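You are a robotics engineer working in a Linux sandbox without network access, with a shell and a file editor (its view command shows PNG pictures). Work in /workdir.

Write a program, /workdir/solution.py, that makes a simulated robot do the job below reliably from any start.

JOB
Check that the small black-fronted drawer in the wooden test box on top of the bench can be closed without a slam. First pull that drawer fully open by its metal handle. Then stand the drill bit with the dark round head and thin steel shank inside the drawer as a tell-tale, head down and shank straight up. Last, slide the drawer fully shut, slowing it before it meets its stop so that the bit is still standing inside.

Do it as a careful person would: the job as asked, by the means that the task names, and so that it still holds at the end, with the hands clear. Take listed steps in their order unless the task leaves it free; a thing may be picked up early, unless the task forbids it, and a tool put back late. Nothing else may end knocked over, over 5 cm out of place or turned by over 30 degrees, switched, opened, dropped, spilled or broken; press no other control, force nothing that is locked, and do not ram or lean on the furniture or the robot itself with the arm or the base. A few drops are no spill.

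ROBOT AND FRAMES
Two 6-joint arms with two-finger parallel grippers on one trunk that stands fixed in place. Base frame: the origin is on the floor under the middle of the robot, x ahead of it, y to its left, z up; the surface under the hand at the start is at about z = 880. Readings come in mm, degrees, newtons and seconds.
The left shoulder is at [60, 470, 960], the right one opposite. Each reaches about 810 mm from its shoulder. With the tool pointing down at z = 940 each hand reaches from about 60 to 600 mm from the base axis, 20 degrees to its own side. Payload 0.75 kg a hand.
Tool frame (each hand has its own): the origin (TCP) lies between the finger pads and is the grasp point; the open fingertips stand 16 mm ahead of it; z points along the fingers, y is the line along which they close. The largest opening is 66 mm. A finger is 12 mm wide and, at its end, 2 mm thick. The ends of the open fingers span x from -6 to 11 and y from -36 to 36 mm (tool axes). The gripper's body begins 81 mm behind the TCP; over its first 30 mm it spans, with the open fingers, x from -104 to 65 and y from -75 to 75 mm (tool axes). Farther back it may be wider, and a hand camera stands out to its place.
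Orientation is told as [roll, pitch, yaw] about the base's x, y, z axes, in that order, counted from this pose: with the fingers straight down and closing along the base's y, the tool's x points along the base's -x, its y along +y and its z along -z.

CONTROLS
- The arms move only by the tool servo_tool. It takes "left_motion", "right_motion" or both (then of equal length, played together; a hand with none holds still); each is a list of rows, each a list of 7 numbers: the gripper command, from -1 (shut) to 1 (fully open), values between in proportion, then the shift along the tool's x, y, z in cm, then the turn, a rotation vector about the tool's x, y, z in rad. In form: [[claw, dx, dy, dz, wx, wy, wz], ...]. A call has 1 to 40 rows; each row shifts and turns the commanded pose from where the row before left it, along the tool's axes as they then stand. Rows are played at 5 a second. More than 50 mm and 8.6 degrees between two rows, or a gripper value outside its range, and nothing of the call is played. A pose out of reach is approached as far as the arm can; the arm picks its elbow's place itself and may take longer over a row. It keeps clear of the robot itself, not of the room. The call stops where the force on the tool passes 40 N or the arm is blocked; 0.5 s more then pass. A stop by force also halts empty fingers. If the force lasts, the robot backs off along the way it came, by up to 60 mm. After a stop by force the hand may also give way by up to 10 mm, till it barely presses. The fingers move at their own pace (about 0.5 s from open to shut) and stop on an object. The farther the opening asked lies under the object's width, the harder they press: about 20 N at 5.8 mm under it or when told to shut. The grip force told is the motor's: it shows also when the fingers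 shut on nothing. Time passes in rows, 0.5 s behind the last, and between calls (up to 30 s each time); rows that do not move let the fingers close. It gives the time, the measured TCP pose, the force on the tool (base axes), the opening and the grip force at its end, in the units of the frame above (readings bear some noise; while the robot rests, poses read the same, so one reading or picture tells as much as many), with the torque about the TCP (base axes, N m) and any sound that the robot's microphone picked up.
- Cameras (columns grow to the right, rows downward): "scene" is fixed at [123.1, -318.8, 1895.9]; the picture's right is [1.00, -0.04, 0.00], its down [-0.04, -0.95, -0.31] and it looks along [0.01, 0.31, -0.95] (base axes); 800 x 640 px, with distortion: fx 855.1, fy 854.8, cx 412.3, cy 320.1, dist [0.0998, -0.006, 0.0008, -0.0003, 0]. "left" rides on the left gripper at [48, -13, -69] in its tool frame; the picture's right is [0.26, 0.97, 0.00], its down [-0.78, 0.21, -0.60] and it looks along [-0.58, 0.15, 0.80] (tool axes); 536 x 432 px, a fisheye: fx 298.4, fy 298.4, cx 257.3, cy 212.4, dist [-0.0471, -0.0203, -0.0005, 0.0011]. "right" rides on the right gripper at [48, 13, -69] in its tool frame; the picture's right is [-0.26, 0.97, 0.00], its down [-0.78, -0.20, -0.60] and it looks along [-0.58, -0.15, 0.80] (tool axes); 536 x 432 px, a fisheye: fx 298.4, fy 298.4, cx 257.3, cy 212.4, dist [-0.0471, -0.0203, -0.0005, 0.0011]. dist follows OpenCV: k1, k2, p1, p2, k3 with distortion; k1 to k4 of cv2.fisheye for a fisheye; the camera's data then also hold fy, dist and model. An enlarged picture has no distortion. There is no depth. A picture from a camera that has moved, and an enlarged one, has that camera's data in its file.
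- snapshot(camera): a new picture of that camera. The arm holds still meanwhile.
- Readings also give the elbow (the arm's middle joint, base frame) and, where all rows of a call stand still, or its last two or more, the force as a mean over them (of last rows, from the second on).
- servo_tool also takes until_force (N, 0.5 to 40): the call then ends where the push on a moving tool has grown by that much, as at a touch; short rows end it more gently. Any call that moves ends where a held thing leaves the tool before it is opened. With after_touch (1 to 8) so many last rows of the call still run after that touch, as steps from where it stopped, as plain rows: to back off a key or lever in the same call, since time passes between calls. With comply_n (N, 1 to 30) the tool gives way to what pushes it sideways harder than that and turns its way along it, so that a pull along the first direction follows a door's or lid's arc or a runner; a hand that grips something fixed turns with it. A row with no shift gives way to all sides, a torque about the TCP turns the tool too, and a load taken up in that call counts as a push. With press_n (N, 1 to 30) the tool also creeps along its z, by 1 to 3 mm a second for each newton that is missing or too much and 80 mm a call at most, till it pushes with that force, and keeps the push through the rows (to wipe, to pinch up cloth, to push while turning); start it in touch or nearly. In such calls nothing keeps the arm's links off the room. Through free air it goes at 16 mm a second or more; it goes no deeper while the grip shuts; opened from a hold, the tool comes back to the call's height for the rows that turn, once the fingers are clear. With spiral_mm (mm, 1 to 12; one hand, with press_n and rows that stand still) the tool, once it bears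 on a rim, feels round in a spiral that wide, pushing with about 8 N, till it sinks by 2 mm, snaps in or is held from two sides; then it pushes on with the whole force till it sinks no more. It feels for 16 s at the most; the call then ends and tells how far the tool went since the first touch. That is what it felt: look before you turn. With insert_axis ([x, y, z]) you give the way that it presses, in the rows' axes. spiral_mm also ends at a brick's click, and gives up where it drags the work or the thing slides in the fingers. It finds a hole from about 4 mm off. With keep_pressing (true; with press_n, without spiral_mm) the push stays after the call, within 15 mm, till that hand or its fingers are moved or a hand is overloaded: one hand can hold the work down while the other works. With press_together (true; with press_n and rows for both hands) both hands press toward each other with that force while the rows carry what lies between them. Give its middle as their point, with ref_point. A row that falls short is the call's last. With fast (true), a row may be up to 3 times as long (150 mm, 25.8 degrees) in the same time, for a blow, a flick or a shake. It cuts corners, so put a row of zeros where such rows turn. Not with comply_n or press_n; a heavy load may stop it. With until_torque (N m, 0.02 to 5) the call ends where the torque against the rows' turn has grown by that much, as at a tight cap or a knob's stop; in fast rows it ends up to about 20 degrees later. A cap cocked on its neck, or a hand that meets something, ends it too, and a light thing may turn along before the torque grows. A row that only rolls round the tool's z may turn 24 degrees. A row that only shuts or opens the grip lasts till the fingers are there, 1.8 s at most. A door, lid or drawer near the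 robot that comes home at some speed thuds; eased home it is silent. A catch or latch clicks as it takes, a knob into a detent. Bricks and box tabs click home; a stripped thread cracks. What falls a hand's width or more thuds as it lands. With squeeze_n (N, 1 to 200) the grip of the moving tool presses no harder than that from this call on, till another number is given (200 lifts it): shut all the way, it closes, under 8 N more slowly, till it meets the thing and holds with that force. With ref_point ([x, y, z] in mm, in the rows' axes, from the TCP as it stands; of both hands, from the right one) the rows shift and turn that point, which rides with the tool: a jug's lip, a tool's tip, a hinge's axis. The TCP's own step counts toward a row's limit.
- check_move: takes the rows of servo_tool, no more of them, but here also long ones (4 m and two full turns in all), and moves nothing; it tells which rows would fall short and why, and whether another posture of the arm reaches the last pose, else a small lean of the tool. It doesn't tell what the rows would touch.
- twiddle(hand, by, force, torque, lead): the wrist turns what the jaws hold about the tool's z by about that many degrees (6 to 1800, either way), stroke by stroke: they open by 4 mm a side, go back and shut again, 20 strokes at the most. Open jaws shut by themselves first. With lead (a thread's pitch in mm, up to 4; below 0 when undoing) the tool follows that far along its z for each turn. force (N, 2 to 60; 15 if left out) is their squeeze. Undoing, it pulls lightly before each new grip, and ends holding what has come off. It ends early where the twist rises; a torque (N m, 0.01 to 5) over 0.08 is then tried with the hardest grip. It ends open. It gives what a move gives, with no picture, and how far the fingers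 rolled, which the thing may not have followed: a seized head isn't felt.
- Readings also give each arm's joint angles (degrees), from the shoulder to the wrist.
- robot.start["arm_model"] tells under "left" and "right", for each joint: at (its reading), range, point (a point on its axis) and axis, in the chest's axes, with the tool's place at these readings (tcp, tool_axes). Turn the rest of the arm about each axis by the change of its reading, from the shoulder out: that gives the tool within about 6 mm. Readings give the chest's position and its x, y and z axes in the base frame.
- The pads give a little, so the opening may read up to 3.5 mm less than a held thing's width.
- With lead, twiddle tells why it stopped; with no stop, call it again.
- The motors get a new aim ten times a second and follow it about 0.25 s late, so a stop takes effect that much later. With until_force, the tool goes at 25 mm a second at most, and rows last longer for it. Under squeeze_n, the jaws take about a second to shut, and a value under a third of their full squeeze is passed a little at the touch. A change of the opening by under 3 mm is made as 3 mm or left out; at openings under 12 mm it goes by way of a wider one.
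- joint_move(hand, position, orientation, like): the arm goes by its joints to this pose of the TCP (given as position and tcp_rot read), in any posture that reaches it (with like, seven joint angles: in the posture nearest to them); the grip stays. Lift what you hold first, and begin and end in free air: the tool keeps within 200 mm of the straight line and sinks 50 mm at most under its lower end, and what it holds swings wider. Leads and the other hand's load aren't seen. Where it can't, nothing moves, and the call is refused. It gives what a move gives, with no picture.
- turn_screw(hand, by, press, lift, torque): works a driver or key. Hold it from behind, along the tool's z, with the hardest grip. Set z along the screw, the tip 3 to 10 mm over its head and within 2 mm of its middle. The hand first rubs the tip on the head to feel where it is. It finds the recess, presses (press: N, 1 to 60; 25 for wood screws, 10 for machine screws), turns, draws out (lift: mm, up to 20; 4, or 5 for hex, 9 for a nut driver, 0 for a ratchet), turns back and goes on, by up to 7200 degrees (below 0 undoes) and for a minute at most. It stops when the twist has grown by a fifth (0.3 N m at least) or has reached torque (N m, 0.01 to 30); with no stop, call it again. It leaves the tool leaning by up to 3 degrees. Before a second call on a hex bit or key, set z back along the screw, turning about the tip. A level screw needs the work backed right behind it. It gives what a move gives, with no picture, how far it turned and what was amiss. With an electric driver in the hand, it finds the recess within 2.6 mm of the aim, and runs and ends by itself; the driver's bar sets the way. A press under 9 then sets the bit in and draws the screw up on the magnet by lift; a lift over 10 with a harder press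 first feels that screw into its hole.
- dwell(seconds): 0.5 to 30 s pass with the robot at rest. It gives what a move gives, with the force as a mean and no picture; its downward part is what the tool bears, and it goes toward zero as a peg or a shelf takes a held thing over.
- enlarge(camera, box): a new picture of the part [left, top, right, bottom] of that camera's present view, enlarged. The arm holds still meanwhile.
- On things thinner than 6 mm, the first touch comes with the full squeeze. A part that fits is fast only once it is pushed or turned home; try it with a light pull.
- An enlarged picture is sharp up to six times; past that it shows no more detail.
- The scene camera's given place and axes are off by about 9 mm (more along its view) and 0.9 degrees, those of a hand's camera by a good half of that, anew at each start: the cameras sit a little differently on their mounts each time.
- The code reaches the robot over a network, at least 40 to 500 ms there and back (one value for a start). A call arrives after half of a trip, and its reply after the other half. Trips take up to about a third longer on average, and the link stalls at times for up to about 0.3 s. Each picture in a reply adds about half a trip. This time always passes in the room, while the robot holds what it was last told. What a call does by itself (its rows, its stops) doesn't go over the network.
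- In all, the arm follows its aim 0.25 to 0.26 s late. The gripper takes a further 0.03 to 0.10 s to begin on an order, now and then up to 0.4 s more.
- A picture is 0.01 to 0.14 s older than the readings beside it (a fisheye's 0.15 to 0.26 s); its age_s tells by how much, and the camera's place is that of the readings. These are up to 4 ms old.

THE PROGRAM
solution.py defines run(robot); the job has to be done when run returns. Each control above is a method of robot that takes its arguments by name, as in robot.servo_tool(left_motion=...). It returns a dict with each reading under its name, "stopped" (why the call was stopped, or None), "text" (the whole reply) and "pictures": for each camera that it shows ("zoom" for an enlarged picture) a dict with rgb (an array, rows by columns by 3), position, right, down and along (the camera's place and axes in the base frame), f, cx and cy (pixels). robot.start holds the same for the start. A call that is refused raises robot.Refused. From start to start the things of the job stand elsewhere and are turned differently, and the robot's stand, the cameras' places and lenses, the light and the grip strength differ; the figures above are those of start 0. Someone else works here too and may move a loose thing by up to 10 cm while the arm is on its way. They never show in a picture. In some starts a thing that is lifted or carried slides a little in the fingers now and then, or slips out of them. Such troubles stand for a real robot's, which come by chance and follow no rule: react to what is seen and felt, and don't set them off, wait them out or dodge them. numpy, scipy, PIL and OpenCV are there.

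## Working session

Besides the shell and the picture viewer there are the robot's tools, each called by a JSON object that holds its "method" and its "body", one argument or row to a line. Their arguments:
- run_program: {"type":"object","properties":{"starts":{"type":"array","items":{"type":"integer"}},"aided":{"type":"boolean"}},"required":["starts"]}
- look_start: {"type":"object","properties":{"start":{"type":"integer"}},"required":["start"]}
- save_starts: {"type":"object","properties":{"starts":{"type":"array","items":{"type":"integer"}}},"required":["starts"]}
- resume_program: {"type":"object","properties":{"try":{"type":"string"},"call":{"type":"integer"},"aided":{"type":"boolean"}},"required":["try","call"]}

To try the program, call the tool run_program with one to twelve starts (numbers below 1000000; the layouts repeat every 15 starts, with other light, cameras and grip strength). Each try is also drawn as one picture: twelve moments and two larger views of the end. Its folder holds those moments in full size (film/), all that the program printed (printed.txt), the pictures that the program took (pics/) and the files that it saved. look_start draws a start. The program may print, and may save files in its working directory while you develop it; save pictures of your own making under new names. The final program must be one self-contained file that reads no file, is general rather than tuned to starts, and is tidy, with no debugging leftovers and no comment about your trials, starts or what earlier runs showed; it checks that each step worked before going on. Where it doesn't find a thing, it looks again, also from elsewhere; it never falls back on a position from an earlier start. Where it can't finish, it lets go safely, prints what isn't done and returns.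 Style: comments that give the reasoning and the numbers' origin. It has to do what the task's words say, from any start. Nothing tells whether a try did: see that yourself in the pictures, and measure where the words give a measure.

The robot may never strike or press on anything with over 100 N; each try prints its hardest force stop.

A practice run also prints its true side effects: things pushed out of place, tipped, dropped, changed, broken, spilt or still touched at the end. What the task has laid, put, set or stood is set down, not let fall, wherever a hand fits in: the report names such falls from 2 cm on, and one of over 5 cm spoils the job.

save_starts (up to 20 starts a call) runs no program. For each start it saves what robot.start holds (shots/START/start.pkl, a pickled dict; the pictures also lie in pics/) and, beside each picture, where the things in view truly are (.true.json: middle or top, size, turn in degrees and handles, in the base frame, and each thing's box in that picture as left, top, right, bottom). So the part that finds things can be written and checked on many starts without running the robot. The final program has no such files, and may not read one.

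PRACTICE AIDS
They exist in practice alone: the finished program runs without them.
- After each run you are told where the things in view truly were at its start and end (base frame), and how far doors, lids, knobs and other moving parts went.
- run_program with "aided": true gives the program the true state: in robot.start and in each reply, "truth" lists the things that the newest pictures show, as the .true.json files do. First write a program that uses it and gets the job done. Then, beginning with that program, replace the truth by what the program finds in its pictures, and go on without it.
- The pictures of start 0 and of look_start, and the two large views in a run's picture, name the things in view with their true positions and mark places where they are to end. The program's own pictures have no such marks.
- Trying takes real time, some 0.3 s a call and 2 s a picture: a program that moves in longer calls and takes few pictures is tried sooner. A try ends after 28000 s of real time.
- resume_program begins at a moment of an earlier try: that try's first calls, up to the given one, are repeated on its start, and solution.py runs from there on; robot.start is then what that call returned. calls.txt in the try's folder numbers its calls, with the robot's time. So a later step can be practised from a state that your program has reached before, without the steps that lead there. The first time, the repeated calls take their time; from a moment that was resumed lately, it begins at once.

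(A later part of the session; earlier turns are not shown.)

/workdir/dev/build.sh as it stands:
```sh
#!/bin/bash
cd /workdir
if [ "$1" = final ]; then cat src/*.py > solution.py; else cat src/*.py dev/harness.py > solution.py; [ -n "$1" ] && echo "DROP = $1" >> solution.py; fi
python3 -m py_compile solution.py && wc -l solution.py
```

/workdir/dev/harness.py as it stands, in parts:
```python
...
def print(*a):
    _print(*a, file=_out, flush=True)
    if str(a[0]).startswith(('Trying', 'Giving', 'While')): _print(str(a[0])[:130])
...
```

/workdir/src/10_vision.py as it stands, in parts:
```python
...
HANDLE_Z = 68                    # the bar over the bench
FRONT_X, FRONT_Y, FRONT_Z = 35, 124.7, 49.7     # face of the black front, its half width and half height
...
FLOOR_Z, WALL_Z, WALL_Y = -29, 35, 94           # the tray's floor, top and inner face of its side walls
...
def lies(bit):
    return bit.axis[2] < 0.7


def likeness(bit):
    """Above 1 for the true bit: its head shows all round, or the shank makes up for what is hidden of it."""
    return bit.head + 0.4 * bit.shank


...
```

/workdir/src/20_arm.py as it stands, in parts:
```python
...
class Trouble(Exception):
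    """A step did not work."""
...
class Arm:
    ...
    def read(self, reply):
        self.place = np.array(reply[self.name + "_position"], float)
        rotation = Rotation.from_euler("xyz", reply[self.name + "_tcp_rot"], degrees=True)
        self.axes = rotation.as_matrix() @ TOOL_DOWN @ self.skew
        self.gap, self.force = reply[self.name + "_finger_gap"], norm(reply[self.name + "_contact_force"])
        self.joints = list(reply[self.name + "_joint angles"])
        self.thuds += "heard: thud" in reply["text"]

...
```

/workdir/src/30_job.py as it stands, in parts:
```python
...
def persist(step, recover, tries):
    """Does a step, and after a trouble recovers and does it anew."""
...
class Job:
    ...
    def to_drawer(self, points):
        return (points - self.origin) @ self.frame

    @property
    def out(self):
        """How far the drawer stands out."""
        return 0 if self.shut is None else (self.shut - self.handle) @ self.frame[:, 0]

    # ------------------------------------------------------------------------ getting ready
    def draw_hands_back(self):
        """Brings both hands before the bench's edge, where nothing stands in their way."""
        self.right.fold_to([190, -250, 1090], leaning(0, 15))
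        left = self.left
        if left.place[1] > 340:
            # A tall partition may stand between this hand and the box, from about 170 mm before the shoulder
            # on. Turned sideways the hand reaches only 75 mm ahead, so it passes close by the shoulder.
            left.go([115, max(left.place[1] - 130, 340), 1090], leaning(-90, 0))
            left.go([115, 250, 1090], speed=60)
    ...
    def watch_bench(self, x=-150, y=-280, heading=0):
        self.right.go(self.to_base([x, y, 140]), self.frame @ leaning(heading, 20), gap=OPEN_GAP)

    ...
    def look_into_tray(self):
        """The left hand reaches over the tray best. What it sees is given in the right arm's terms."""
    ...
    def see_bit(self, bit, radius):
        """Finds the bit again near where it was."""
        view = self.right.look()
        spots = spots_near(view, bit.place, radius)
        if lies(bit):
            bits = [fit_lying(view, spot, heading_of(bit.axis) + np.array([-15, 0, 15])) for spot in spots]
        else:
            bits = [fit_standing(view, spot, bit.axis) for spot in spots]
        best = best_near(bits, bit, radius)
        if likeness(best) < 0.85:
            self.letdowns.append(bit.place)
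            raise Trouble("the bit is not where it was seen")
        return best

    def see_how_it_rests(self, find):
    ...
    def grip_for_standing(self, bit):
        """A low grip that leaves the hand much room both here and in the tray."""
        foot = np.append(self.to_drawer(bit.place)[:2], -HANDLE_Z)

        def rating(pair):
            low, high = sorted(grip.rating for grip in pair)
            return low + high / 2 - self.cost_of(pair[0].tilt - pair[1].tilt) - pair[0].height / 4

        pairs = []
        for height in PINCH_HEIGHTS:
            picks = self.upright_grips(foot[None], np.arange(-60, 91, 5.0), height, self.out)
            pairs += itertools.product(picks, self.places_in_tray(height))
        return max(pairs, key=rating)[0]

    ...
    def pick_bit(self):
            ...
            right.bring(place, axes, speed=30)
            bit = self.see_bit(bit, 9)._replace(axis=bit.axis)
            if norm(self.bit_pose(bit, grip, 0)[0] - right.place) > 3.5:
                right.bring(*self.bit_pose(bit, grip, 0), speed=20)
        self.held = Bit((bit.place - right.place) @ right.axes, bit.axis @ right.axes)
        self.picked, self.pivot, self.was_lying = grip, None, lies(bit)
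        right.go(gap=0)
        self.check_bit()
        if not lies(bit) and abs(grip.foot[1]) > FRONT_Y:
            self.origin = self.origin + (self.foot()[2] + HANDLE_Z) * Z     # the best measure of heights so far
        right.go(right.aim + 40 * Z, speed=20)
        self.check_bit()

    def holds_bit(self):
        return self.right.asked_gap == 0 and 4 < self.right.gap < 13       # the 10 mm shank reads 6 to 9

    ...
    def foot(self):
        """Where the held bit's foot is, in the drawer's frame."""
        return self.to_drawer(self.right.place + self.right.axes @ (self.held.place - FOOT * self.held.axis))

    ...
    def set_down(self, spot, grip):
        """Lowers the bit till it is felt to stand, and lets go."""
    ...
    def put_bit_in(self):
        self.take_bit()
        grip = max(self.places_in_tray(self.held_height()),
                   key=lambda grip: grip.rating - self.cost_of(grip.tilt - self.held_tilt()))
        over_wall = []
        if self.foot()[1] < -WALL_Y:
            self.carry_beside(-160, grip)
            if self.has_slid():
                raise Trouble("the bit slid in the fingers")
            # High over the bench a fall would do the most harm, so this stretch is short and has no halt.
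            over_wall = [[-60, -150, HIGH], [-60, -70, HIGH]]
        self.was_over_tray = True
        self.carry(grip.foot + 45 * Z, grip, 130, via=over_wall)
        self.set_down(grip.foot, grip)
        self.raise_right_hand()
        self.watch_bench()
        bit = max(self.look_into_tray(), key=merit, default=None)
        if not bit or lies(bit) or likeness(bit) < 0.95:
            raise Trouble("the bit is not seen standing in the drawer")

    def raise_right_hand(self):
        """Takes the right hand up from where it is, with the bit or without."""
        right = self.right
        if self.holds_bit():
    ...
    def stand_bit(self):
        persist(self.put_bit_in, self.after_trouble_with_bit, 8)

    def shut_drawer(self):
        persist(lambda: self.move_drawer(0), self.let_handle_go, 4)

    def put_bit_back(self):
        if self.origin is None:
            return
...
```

View /workdir/view/a.png

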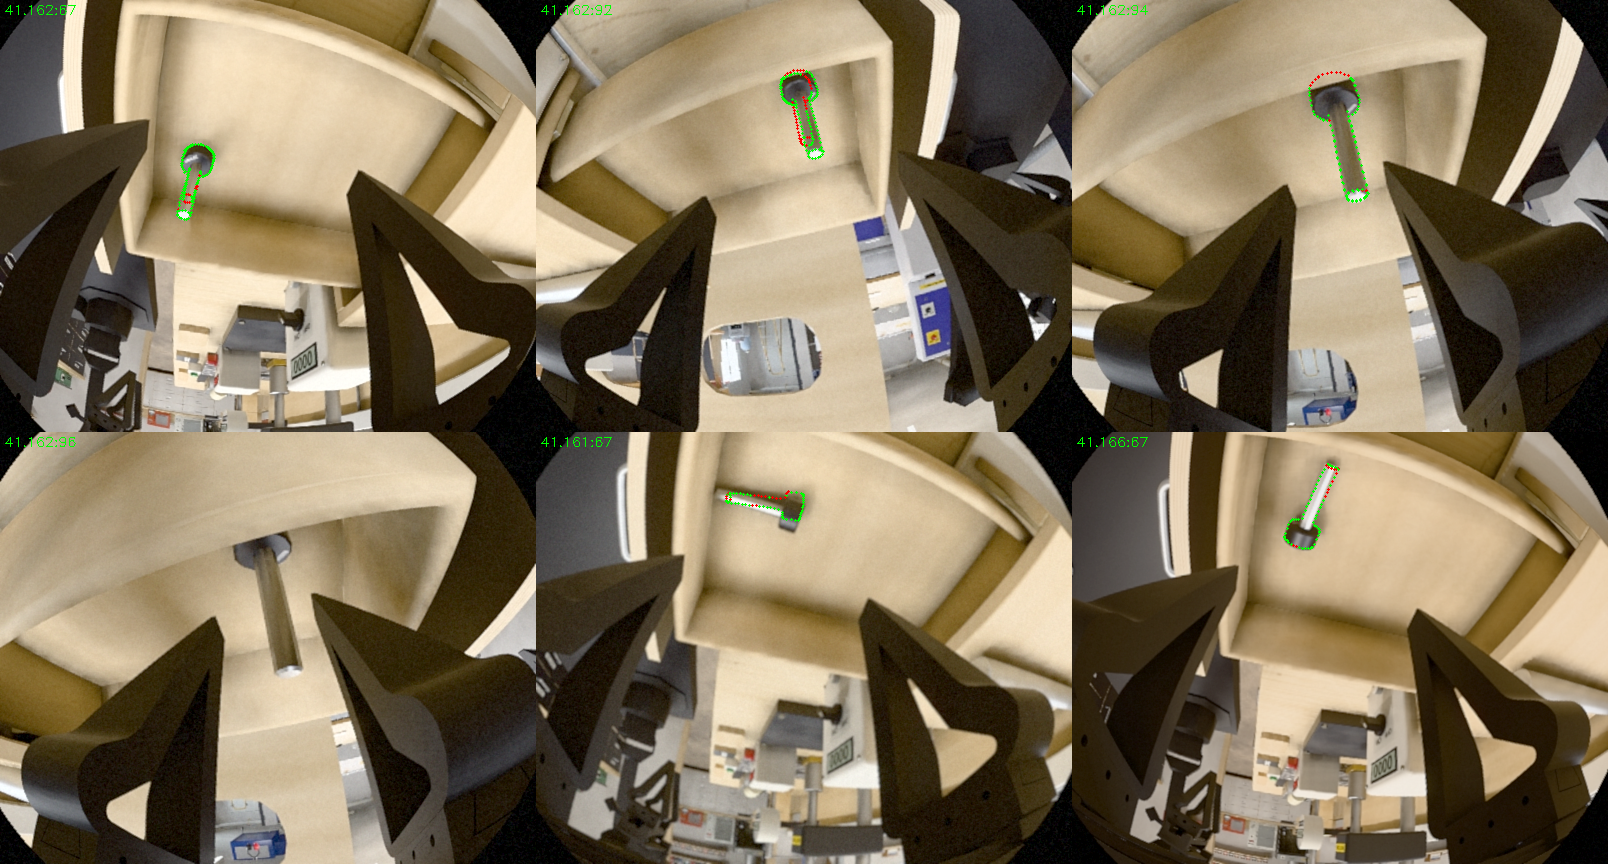

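```bash
cd /workdir && rm -rf src_bak3 && cp -r src src_bak3 && python3 - <<'E'
import re
p='src/30_job.py'; s=open(p).read()
def rep(a,b):
    global s
    assert s.count(a)==1,(s.count(a),a)
    s=s.replace(a,b)
rep('''    # ------------------------------------------------------------------------ getting ready
''','''    def over_tray(self, point):
        """Whether a point of the drawer's frame lies between the side walls of the drawer, as that stands now."""
        return abs(point[1]) < WALL_Y + 15 and point[0] > FRONT_X - self.out

    # ------------------------------------------------------------------------ getting ready
''')
rep('''        if likeness(best) < 0.85:
            self.letdowns.append(bit.place)
            raise Trouble("the bit is not where it was seen")
        return best
''','''        if likeness(best) > 0.85:
            return best
        if radius < 20 and self.over_tray(self.to_drawer(bit.place)):
            return bit          # on the last stretch the tray's wall hides the head
        self.letdowns.append(bit.place)
        raise Trouble("the bit is not where it was seen")
''')
rep('''        foot = np.append(self.to_drawer(bit.place)[:2], -HANDLE_Z)
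''','''        foot = self.to_drawer(bit.place)
        foot[2] = FLOOR_Z if self.over_tray(foot) else -HANDLE_Z
''')
rep('''        if not lies(bit) and abs(grip.foot[1]) > FRONT_Y:
''','''        if not lies(bit) and not self.over_tray(grip.foot):
''')
rep('''        self.set_down(grip.foot, grip)
        self.raise_right_hand()
        self.watch_bench()
        bit = max(self.look_into_tray(), key=merit, default=None)
        if not bit or lies(bit) or likeness(bit) < 0.95:
            raise Trouble("the bit is not seen standing in the drawer")
''','''        self.set_down(grip.foot, grip)
        if not self.stands_in_tray():
            raise Trouble("the bit is not seen standing in the drawer")

    def stands_in_tray(self):
        self.raise_right_hand()
        self.watch_bench()
        bit = max(self.look_into_tray(), key=merit, default=None)
        return bit is not None and not lies(bit) and likeness(bit) > 0.95
''')
rep('''        persist(self.put_bit_in, self.after_trouble_with_bit, 8)
''','''        try:
            persist(self.put_bit_in, self.after_trouble_with_bit, 8)
        except Trouble:
            if self.holds_bit() or not self.was_over_tray or not self.stands_in_tray():
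                raise
            print("The bit could not be gripped again, but it is seen standing in the drawer.")
''')
open(p,'w').write(s)
E
dev/build.sh "(3,0,0,(0,3))"; cat dev/sum.py
```

```text
1343 solution.py
import sys,re,glob
for d in sorted(sum((glob.glob('runs/%s*'%a) for a in sys.argv[1:]),[])):
    try: L=open(d+'/trace.txt').read().split('\n')
    except: continue
    o=[];mf=0
    for l in L:
        if l.startswith('plan'): o.append('| '+' '.join(l.split('] ')[1].split()))
        elif l.startswith('held'):
            m=re.search(r'\] (\S+) H(\d+) foot \[\s*(\S+)\s+(\S+)\s+(\S+?)\s*\] share (\S+) (.*)',l)
            o.append('%s/%s/%d%s'%(m[2],m[7].split()[-1],float(m[5]),'?' if float(m[6])<.75 else ''))
        elif l.startswith(('Try','Giv','Whi','Trace')): o.append('<'+l[:70]+'>')
        elif '!!' in l: o.append('<'+l.strip()[:110]+'>')
        m=re.search(r'F\[\s*(\S+)\s+(\S+)\s+(\S+?)\s*\]',l)
        if m: mf=max(mf,sum(float(x)**2 for x in m.groups())**.5)
    print(d[5:],'maxF%.0f'%mf,' '.join(o))
```

{"method": "run_program", "body": {
  "starts": [162,163],
  "aided": true
}}

```text
start 162: the program ran to its end; ended at 567 s after 223 calls; force stops 1, the hardest at 40 N; side effects: cup bit tipped; cup bit was dropped, not set down; 26 mm cup bit was let fall 6 cm into its place; picture: runs/042_start162/film.png
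truly, at the start (base frame, mm): test drawer middle [523.0, 160.0, 937.0], slid to 0.0 (shut 0.0, open 220.0); 26 mm cup bit middle [308.0, -256.0, 914.0], turned 130.0 degrees; runner tester switch middle [397.0, -40.0, 978.0], turned to -0.0 degrees (shut 0.0, open 90.0); runner tester zero button middle [403.0, -40.0, 920.0], slid to -0.0 (shut 0.0, open 5.0); branding press ram middle [469.0, -310.0, 1043.0], slid to -0.0 (shut 0.0, open 44.0); grooved carcass middle [370.0, 502.0, 927.0], turned 180.0 degrees; blank plaque middle [289.0, -407.0, 889.0], turned -90.0 degrees; dowels drawer middle [444.0, 94.0, 716.0], slid to 0.0 (shut 0.0, open 336.0); die heater switch middle [347.0, -465.0, 928.0], turned to -0.0 degrees (shut 0.0, open 90.0)
truly, at the end (base frame, mm): test drawer middle [307.0, 160.0, 937.0], slid to 216.5 (shut 0.0, open 220.0); 26 mm cup bit middle [243.0, 185.0, 929.0], turned -178.0 degrees; test drawer tray top [323.0, 160.0, 919.0], turned -90.0 degrees; runner tester switch middle [397.0, -40.0, 978.0], turned to -0.0 degrees (shut 0.0, open 90.0); runner tester zero button middle [403.0, -40.0, 920.0], slid to -0.0 (shut 0.0, open 5.0); branding press ram middle [469.0, -310.0, 1043.0], slid to -0.0 (shut 0.0, open 44.0); blank plaque middle [289.0, -407.0, 889.0], turned -90.0 degrees; die heater switch middle [347.0, -465.0, 928.0], turned to -0.0 degrees (shut 0.0, open 90.0); grooved carcass middle [370.0, 502.0, 927.0], turned 180.0 degrees; branding press lever middle [473.0, -365.0, 1280.0], turned to -0.0 degrees (shut 0.0, open 80.0)
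truly, parts that move: test drawer slides from 0 (shut) to 220 (open) mm: 0 at the start, 0 to 220 on the way, 216.5 at the end; runner tester switch turns from 0 (shut) to 90 (open) degrees: -0 at the start, -0 to -0 on the way, -0 at the end; runner tester zero button slides from 0 (shut) to 5 (open) mm: -0 at the start, -0 to -0 on the way, -0 at the end; branding press ram slides from 0 (shut) to 44 (open) mm: -0 at the start, -0 to -0 on the way, -0 at the end; dowels drawer slides from 0 (shut) to 336 (open) mm: 0 at the start, 0 to 0 on the way, 0 at the end; die heater switch turns from 0 (shut) to 90 (open) degrees: -0 at the start, -0 to -0 on the way, -0 at the end; branding press lever turns from 0 (shut) to 80 (open) degrees: -0 at the start, -0 to -0 on the way, -0 at the end; screws drawer slides from 0 (shut) to 336 (open) mm: 0 at the start, 0 to 0 on the way, 0 at the end
Trying again: forced drop.
Trying again: the bit is not where it was seen.
Trying again: stopped in row 6 (right hand): the force on the tool passed its limit at 40 N (the readings are from after the stop)
Trying again: the bit is not where it was seen.
Trying again: the bit is not where it was seen.
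Trying again: the bit is not where it was seen.
Trying again: the bit is not where it was seen.
Giving up: there is no room for the hand at the bit. Not done: the bit does not stand in the drawer; the drawer is not shut on the

start 163: the program ran to its end; ended at 234 s after 144 calls; force stops 0; side effects: none; picture: runs/042_start163/film.png
truly, at the start (base frame, mm): test drawer middle [623.0, 60.0, 937.0], slid to 0.0 (shut 0.0, open 220.0); 26 mm cup bit middle [365.0, -89.0, 914.0], turned -100.0 degrees; runner tester switch middle [497.0, -140.0, 978.0], turned to -0.0 degrees (shut 0.0, open 90.0); blank plaque middle [389.0, -281.0, 889.0], turned -90.0 degrees; runner tester zero button middle [503.0, -140.0, 920.0], slid to -0.0 (shut 0.0, open 5.0); grooved carcass middle [470.0, 402.0, 927.0], turned 180.0 degrees
truly, at the end (base frame, mm): test drawer middle [623.0, 60.0, 937.0], slid to -0.0 (shut 0.0, open 220.0); 26 mm cup bit middle [624.0, 78.0, 953.0], turned -78.0 degrees; runner tester switch middle [497.0, -140.0, 978.0], turned to -0.0 degrees (shut 0.0, open 90.0); blank plaque middle [389.0, -281.0, 889.0], turned -90.0 degrees; runner tester zero button middle [503.0, -140.0, 920.0], slid to -0.0 (shut 0.0, open 5.0); dowels drawer middle [544.0, -6.0, 716.0], slid to 0.0 (shut 0.0, open 336.0); branding press ram middle [569.0, -410.0, 1043.0], slid to -0.0 (shut 0.0, open 44.0); grooved carcass middle [470.0, 402.0, 927.0], turned 180.0 degrees; branding press lever middle [573.0, -465.0, 1280.0], turned to -0.0 degrees (shut 0.0, open 80.0); die heater switch middle [447.0, -565.0, 928.0], turned to -0.0 degrees (shut 0.0, open 90.0)
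truly, parts that move: test drawer slides from 0 (shut) to 220 (open) mm: 0 at the start, 0 to 220 on the way, -0 at the end; runner tester switch turns from 0 (shut) to 90 (open) degrees: -0 at the start, -0 to -0 on the way, -0 at the end; runner tester zero button slides from 0 (shut) to 5 (open) mm: -0 at the start, -0 to -0 on the way, -0 at the end; branding press ram slides from 0 (shut) to 44 (open) mm: -0 at the start, -0 to -0 on the way, -0 at the end; dowels drawer slides from 0 (shut) to 336 (open) mm: 0 at the start, 0 to 0 on the way, 0 at the end; branding press lever turns from 0 (shut) to 80 (open) degrees: -0 at the start, -0 to -0 on the way, -0 at the end; die heater switch turns from 0 (shut) to 90 (open) degrees: -0 at the start, -0 to -0 on the way, -0 at the end; screws drawer slides from 0 (shut) to 336 (open) mm: 0 at the start, 0 to 0 on the way, 0 at the end
Trying again: stopped in row 7 (right hand): the held thing left the tool; the commanded pose is now the measured one.
```

```bash
cd /workdir && python3 dev/sum.py 042 | cut -c1-900; echo; python3 dev/sum.py 022 023 024 029 | cut -c1-330
```

```text
042_start162 maxF33 | h0 t30 H36 room12.4 s0 | h0 t30 H36 room21.8 s0 36/0/-70 36/1/-42 40/2/-41 39/3/19 <Trying again: forced drop.> <!! 75 None ['right hand out of reach, approached as far as the arm can: row 21 (row 21: the arm is stretched; > <!! 77 None ['right hand out of reach, approached as far as the arm can: row 3 (row 3: the arm is stretched; sh> | h90 t40 H44 room4.1 s0 <Trying again: the bit is not where it was seen.> <!! 98 None ['right hand out of reach, approached as far as the arm can: row 22 (row 22: the arm is stretched; > <!! 100 None ['right hand out of reach, approached as far as the arm can: row 5 (row 5: the arm is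 stretched; s> | h96 t35 H46 room-15.4 s-20 | h78 t35 H46 room-10.6 s0 <!! 104 stopped in row 6 (right hand): the force on the tool passed its limit at 40 N (the readings are from af> <Trying again: stopped in row 6 (right hand): the force on the tool pa
042_start163 maxF36 | h35 t28 H36 room78.1 s0 | h35 t28 H36 room76.2 s0 36/0/-74 36/2/-47 38/2/-49 38/1/-44 38/4/-35 <!! 58 stopped in row 7 (right hand): the held thing left the tool; the commanded pose is now the measured one > <Trying again: stopped in row 7 (right hand): the held thing left the t> | h60 t32 H36 room18.1 s0 | h60 t32 H36 room17.0 s0 36/1/-66 43/0/-57 43/2/-41 43/4/35 43/4/33 43/4/0 43/3/-28

022_start16 maxF28 | h0 t30 H36 room56.7 s0 | h0 t30 H36 room61.2 s0 36/0/-69 36/1/-36 37/5/-38 36/3/47 36/7/59 36/5/17 36/4/-10 36/0/-38
022_start17 maxF37 | h-5 t48 H52 room-0.6 s0 | h-5 t44 H52 room-1.4 s0 52/2/-73 52/1/-50 52/0/-57 52/2/-48 52/2/-41 52/2/-36 53/6/47 52/2/62 53/5/20 53/7/-12 53/7/-24?
022_start18 maxF35 | h50 t36 H44 room72.1 s0 | h50 t36 H44 room70.6 s0 44/1/-73 44/1/-37 44/2/-37 43/3/47 43/1/59 43/1/19 43/1/-9 43/0/-28?
022_start19 maxF34 | h40 t28 H36 room32.5 s0 | h40 t28 H36 room46.7 s0 36/1/-74 36/2/-45 35/1/-46 36/1/-43 35/4/-38 35/2/47 35/3/58 35/3/11 35/3/-11 36/0/-31
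022_start20 maxF36 | h0 t38 H44 room21.7 s0 | h0 t38 H44 room23.8 s0 44/0/-71 44/2/-44 44/1/-50 44/1/-45 44/1/-42 44/4/-35 44/2/49 44/4/61 44/4/14 44/4/-12 45/0/-31
022_start22 maxF34 | h45 t30 H36 room91.5 s0 | h45 t30 H36 room80.9 s0 36/0/-70 36/2/-42 36/3/-35 36/4/53 40/3/59 40/2/20 40/2/-10 39/0/-26
023_start101 maxF31 | h35 t30 H36 room30.8 s0 | h35 t30 H36 room48.4 s0 36/0/-76 36/2/-38 36/4/-33 36/2/52 36/4/63 36/3/17 36/4/-6 36/0/-28
023_start102 maxF34 | h0 t28 H36 room15.4 s0 | h0 t28 H36 room21.5 s0 36/0/-69 36/2/-41 36/5/-34 36/4/55 40/5/59 40/4/17 40/3/-10 40/0/-35
023_start103 maxF39 | h35 t28 H36 room76.0 s0 | h35 t28 H36 room74.6 s0 36/0/-74 36/2/-48 36/2/-48 36/1/-44 36/4/-37 38/2/47 38/4/62 38/4/17 38/4/-10 38/0/-29
023_start104 maxF30 | h5 t28 H36 room51.4 s0 | h0 t28 H36 room57.7 s0 36/1/-75 66/1/-65 66/3/-45 66/4/-52 65/2/-69 | h-10 t28 H36 room48.8 s0 | h-5 t28 H36 room59.2 s0 36/1/-68 36/1/-34 36/5/-34 36/3/55 36/5/62 36/5/18 36/5/-9 37/0/-24
023_start105 maxF34 | h35 t26 H36 room29.9 s0 | h40 t26 H36 room43.3 s0 36/0/-73 36/1/-41 36/6/-34 36/4/52 36/6/62 36/6/16 36/5/-14 36/0/-28
023_start106 maxF34 | h0 t30 H36 room55.9 s0 | h0 t30 H36 room62.7 s0 36/0/-69 36/1/-36 37/5/-37 36/3/48 36/7/59 36/4/14 36/4/-10 36/0/-38
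023_start107 maxF35 | h0 t48 H36 room-3.6 s0 | h-5 t48 H52 room-1.9 s0 52/0/-74 52/2/-49? 51/1/-55 51/2/-49 51/1/-43 52/4/-36 52/7/48 51/2/62 51/5/16 51/6/-21 51/6/-24
023_start108 maxF34 | h50 t36 H44 room69.6 s0 | h50 t36 H44 room70.9 s0 44/0/-72 77/0/-68 77/1/-57 77/1/-56 77/1/-61 | h50 t32 H44 room67.2 s0 | h50 t32 H44 room67.9 s0 44/1/-68 44/2/-47 44/4/-37 44/4/47 44/6/57 46/3/12 46/4/-13 46/0/-28?
023_start109 maxF23 | h40 t28 H36 room35.6 s0 | h40 t28 H36 room46.9 s0 36/1/-74 36/2/-44 36/2/-42? 36/2/-42? 61/6/-63 <Trying again: the bit slid in the fingers.> 61/5/-46 62/1/-50 62/1/-55 62/1/-68 | h40 t26 H36 room27.6 s0 | h45 t26 H36 room28.0 s0 36/1/-68 36/2/-45 36/8/-49 <!! 98 stopped in row 7 (right hand): the held thin
023_start110 maxF34 | h0 t36 H44 room23.3 s0 | h0 t38 H36 room29.2 s0 36/0/-71 36/2/-51 36/1/-50 36/0/-45 36/1/-41 36/4/-36 36/2/48 36/4/60 36/4/16 37/4/-6 37/0/-31
023_start111 maxF36 | h40 t28 H52 room10.3 s0 | h70 t28 H52 room12.2 s0 52/1/-71? 52/1/-43 52/1/-43 52/4/-35 52/3/64 52/6/60 52/4/18 52/3/-22 52/1/-29
023_start112 maxF35 | h45 t30 H36 room89.3 s0 | h45 t30 H36 room79.3 s0 36/0/-70 36/1/-42 36/3/-36 36/5/50 36/2/61 36/2/20 36/2/-14 36/1/-26?
024_start109 maxF36 | h40 t28 H36 room34.6 s0 | h40 t28 H36 room46.5 s0 36/1/-75 36/1/-45 35/1/-46 35/1/-43 36/5/-38 35/4/14 35/5/15 35/4/-21 36/0/-29
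024_start116 maxF31 | h35 t30 H36 room30.6 s0 | h35 t30 H36 room49.4 s0 36/1/-76 36/2/-38 36/2/-33 36/1/23 36/1/21 36/1/-7 36/0/-29
024_start120 maxF34 | h35 t28 H36 room28.8 s0 | h40 t28 H36 room42.2 s0 36/0/-73 36/1/-41 36/2/-34 36/3/20 36/2/17 36/1/-22 36/1/-28
024_start121 maxF31 | h0 t30 H36 room58.6 s0 | h0 t30 H36 room63.0 s0 36/0/-69 36/1/-36 37/5/-37 36/5/20 36/5/16 36/4/-8 36/0/-37
024_start122 maxF33 | h0 t48 H36 room-3.0 s0 | h-5 t46 H52 room-1.6 s0 52/0/-74 52/0/-42? 65/1/-68 66/2/-54 66/2/-47 66/2/-49 66/4/-46 67/2/-67 | h65 t40 H52 room50.0 s0 | h60 t40 H52 room46.7 s0 52/0/-64 52/2/-50 52/2/-34 52/3/24 52/2/17 52/2/-15 52/0/-29?
024_start123 maxF32 | h50 t36 H44 room70.8 s0 | h50 t36 H44 room69.2 s0 44/0/-72 44/1/-30 44/1/-36 43/0/27 43/0/22 43/1/-9 43/0/-28? <!! 105 None ['heard: thud']>
024_start128 maxF30 | h5 t30 H52 room10.2 s0 | h15 t28 H52 room10.3 s0 52/1/-71 52/1/-44 52/1/-44 53/4/-36 52/4/21 52/4/18 52/4/-8 52/3/-34
024_start131 maxF31 | h35 t30 H36 room27.9 s0 | h35 t30 H36 room48.0 s0 36/1/-76 36/2/-38 36/4/-32 36/3/22 36/3/20 36/3/-9 36/0/-28
029_start138 maxF32 | h50 t36 H44 room70.4 s0 | h50 t36 H44 room70.0 s0 44/0/-73 44/1/-32 44/2/-36 44/1/26 44/1/20 44/1/-7 44/0/-28?
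029_start139 maxF38 | h40 t28 H36 room33.1 s0 | h40 t28 H36 room45.9 s0 36/0/-74 36/2/-43 36/0/-49 36/1/-45 36/4/-39 36/4/15 36/4/11 36/4/-19 36/0/-29 <!! 94 None ['heard: thud']>
029_start140 maxF34 | h0 t38 H36 room22.4 s0 | h0 t36 H36 room21.8 s0 36/0/-72 36/2/-44 36/2/-50 36/0/-48 36/1/-43 36/5/-36 36/5/18 36/6/18 36/6/-8 37/1/-30
029_start141 maxF35 | h40 t28 H52 room10.3 s0 | h40 t28 H52 room10.3 s0 52/0/-72 52/1/-43 52/1/-42 53/1/-37 52/2/25 52/3/18 52/1/-12 52/1/-29
029_start142 maxF33 | h45 t30 H36 room89.3 s0 | h45 t30 H36 room80.0 s0 36/0/-70 36/2/-41 36/3/-33 36/2/21 36/2/16 36/3/-17 36/1/-26
029_start143 maxF34 | h10 t32 H52 room10.0 s0 | h20 t28 H52 room10.5 s0 52/1/-72 52/2/-45 52/2/-43 52/3/-37 52/3/17 52/3/14 52/2/-18 52/2/-33
029_start144 maxF33 | h0 t30 H52 room13.1 s0 | h0 t30 H52 room18.6 s0 52/1/-71? 52/1/-40? 54/1/-35 54/1/23 54/2/18 54/1/-9 54/0/-31
029_start145 maxF31 | h20 t38 H36 room-0.5 s0 | h10 t38 H44 room12.8 s0 44/0/-72 44/2/-44 45/2/-45 51/1/-43 54/1/18 54/1/17 54/1/-13 54/0/-33 <!! 99 None ['heard: thud']>
029_start147 maxF30 | h0 t28 H36 room17.5 s0 | h0 t28 H36 room23.9 s0 36/0/-70 36/2/-40 37/3/-36 36/3/18 36/3/18 36/3/-8 36/0/-34 <!! 96 None ['heard: thud']>
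029_start148 maxF35 | h35 t28 H36 room75.6 s0 | h35 t28 H36 room75.5 s0 36/0/-74 36/2/-47 36/2/-47 36/2/-43 36/4/-36 36/4/21 36/4/19 36/4/-12 36/1/-28 <!! 97 None ['heard: thud']> <!! 98 stopped in row 3 (left hand): the force on the tool passed its limit at 40 N (the readings are from afte>
029_start149 maxF33 | h5 t28 H36 room51.9 s0 | h0 t28 H36 room60.2 s0 36/1/-75 36/1/-35 36/5/-37 36/5/16 36/5/15 36/5/-11 36/0/-24
029_start152 maxF36 | h0 t48 H36 room-3.5 s0 | h-5 t48 H52 room-0.9 s0 52/2/-74 52/1/-43 52/2/-56 52/1/-52 52/1/-46 53/1/-35 52/2/21 52/1/17 52/1/-12 52/0/-26
```

```bash
cd /workdir && cat > src/00_doc.py <<'E'
"""Opens the test box's drawer, stands the drill bit in it, and eases the drawer shut.

The left hand works the drawer, the right one carries the bit. The arms' readings are off by millimetres and
degrees that change with the posture, so every grasp is aimed by the hand's own camera from ever closer: the
outline of the drawer's front or of the bit is fitted to the edges in the picture. Stops and floors are felt by
how far the soft arm falls behind its aim. Each step is checked, and is done anew if it has not worked.
"""
E
dev/build.sh final && head -12 solution.py
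```

```text
1236 solution.py
"""Opens the test box's drawer, stands the drill bit in it, and eases the drawer shut.

The left hand works the drawer, the right one carries the bit. The arms' readings are off by millimetres and
degrees that change with the posture, so every grasp is aimed by the hand's own camera from ever closer: the
outline of the drawer's front or of the bit is fitted to the edges in the picture. Stops and floors are felt by
how far the soft arm falls behind its aim. Each step is checked, and is done anew if it has not worked.
"""
import itertools
from collections import namedtuple

import cv2
import numpy as np
```

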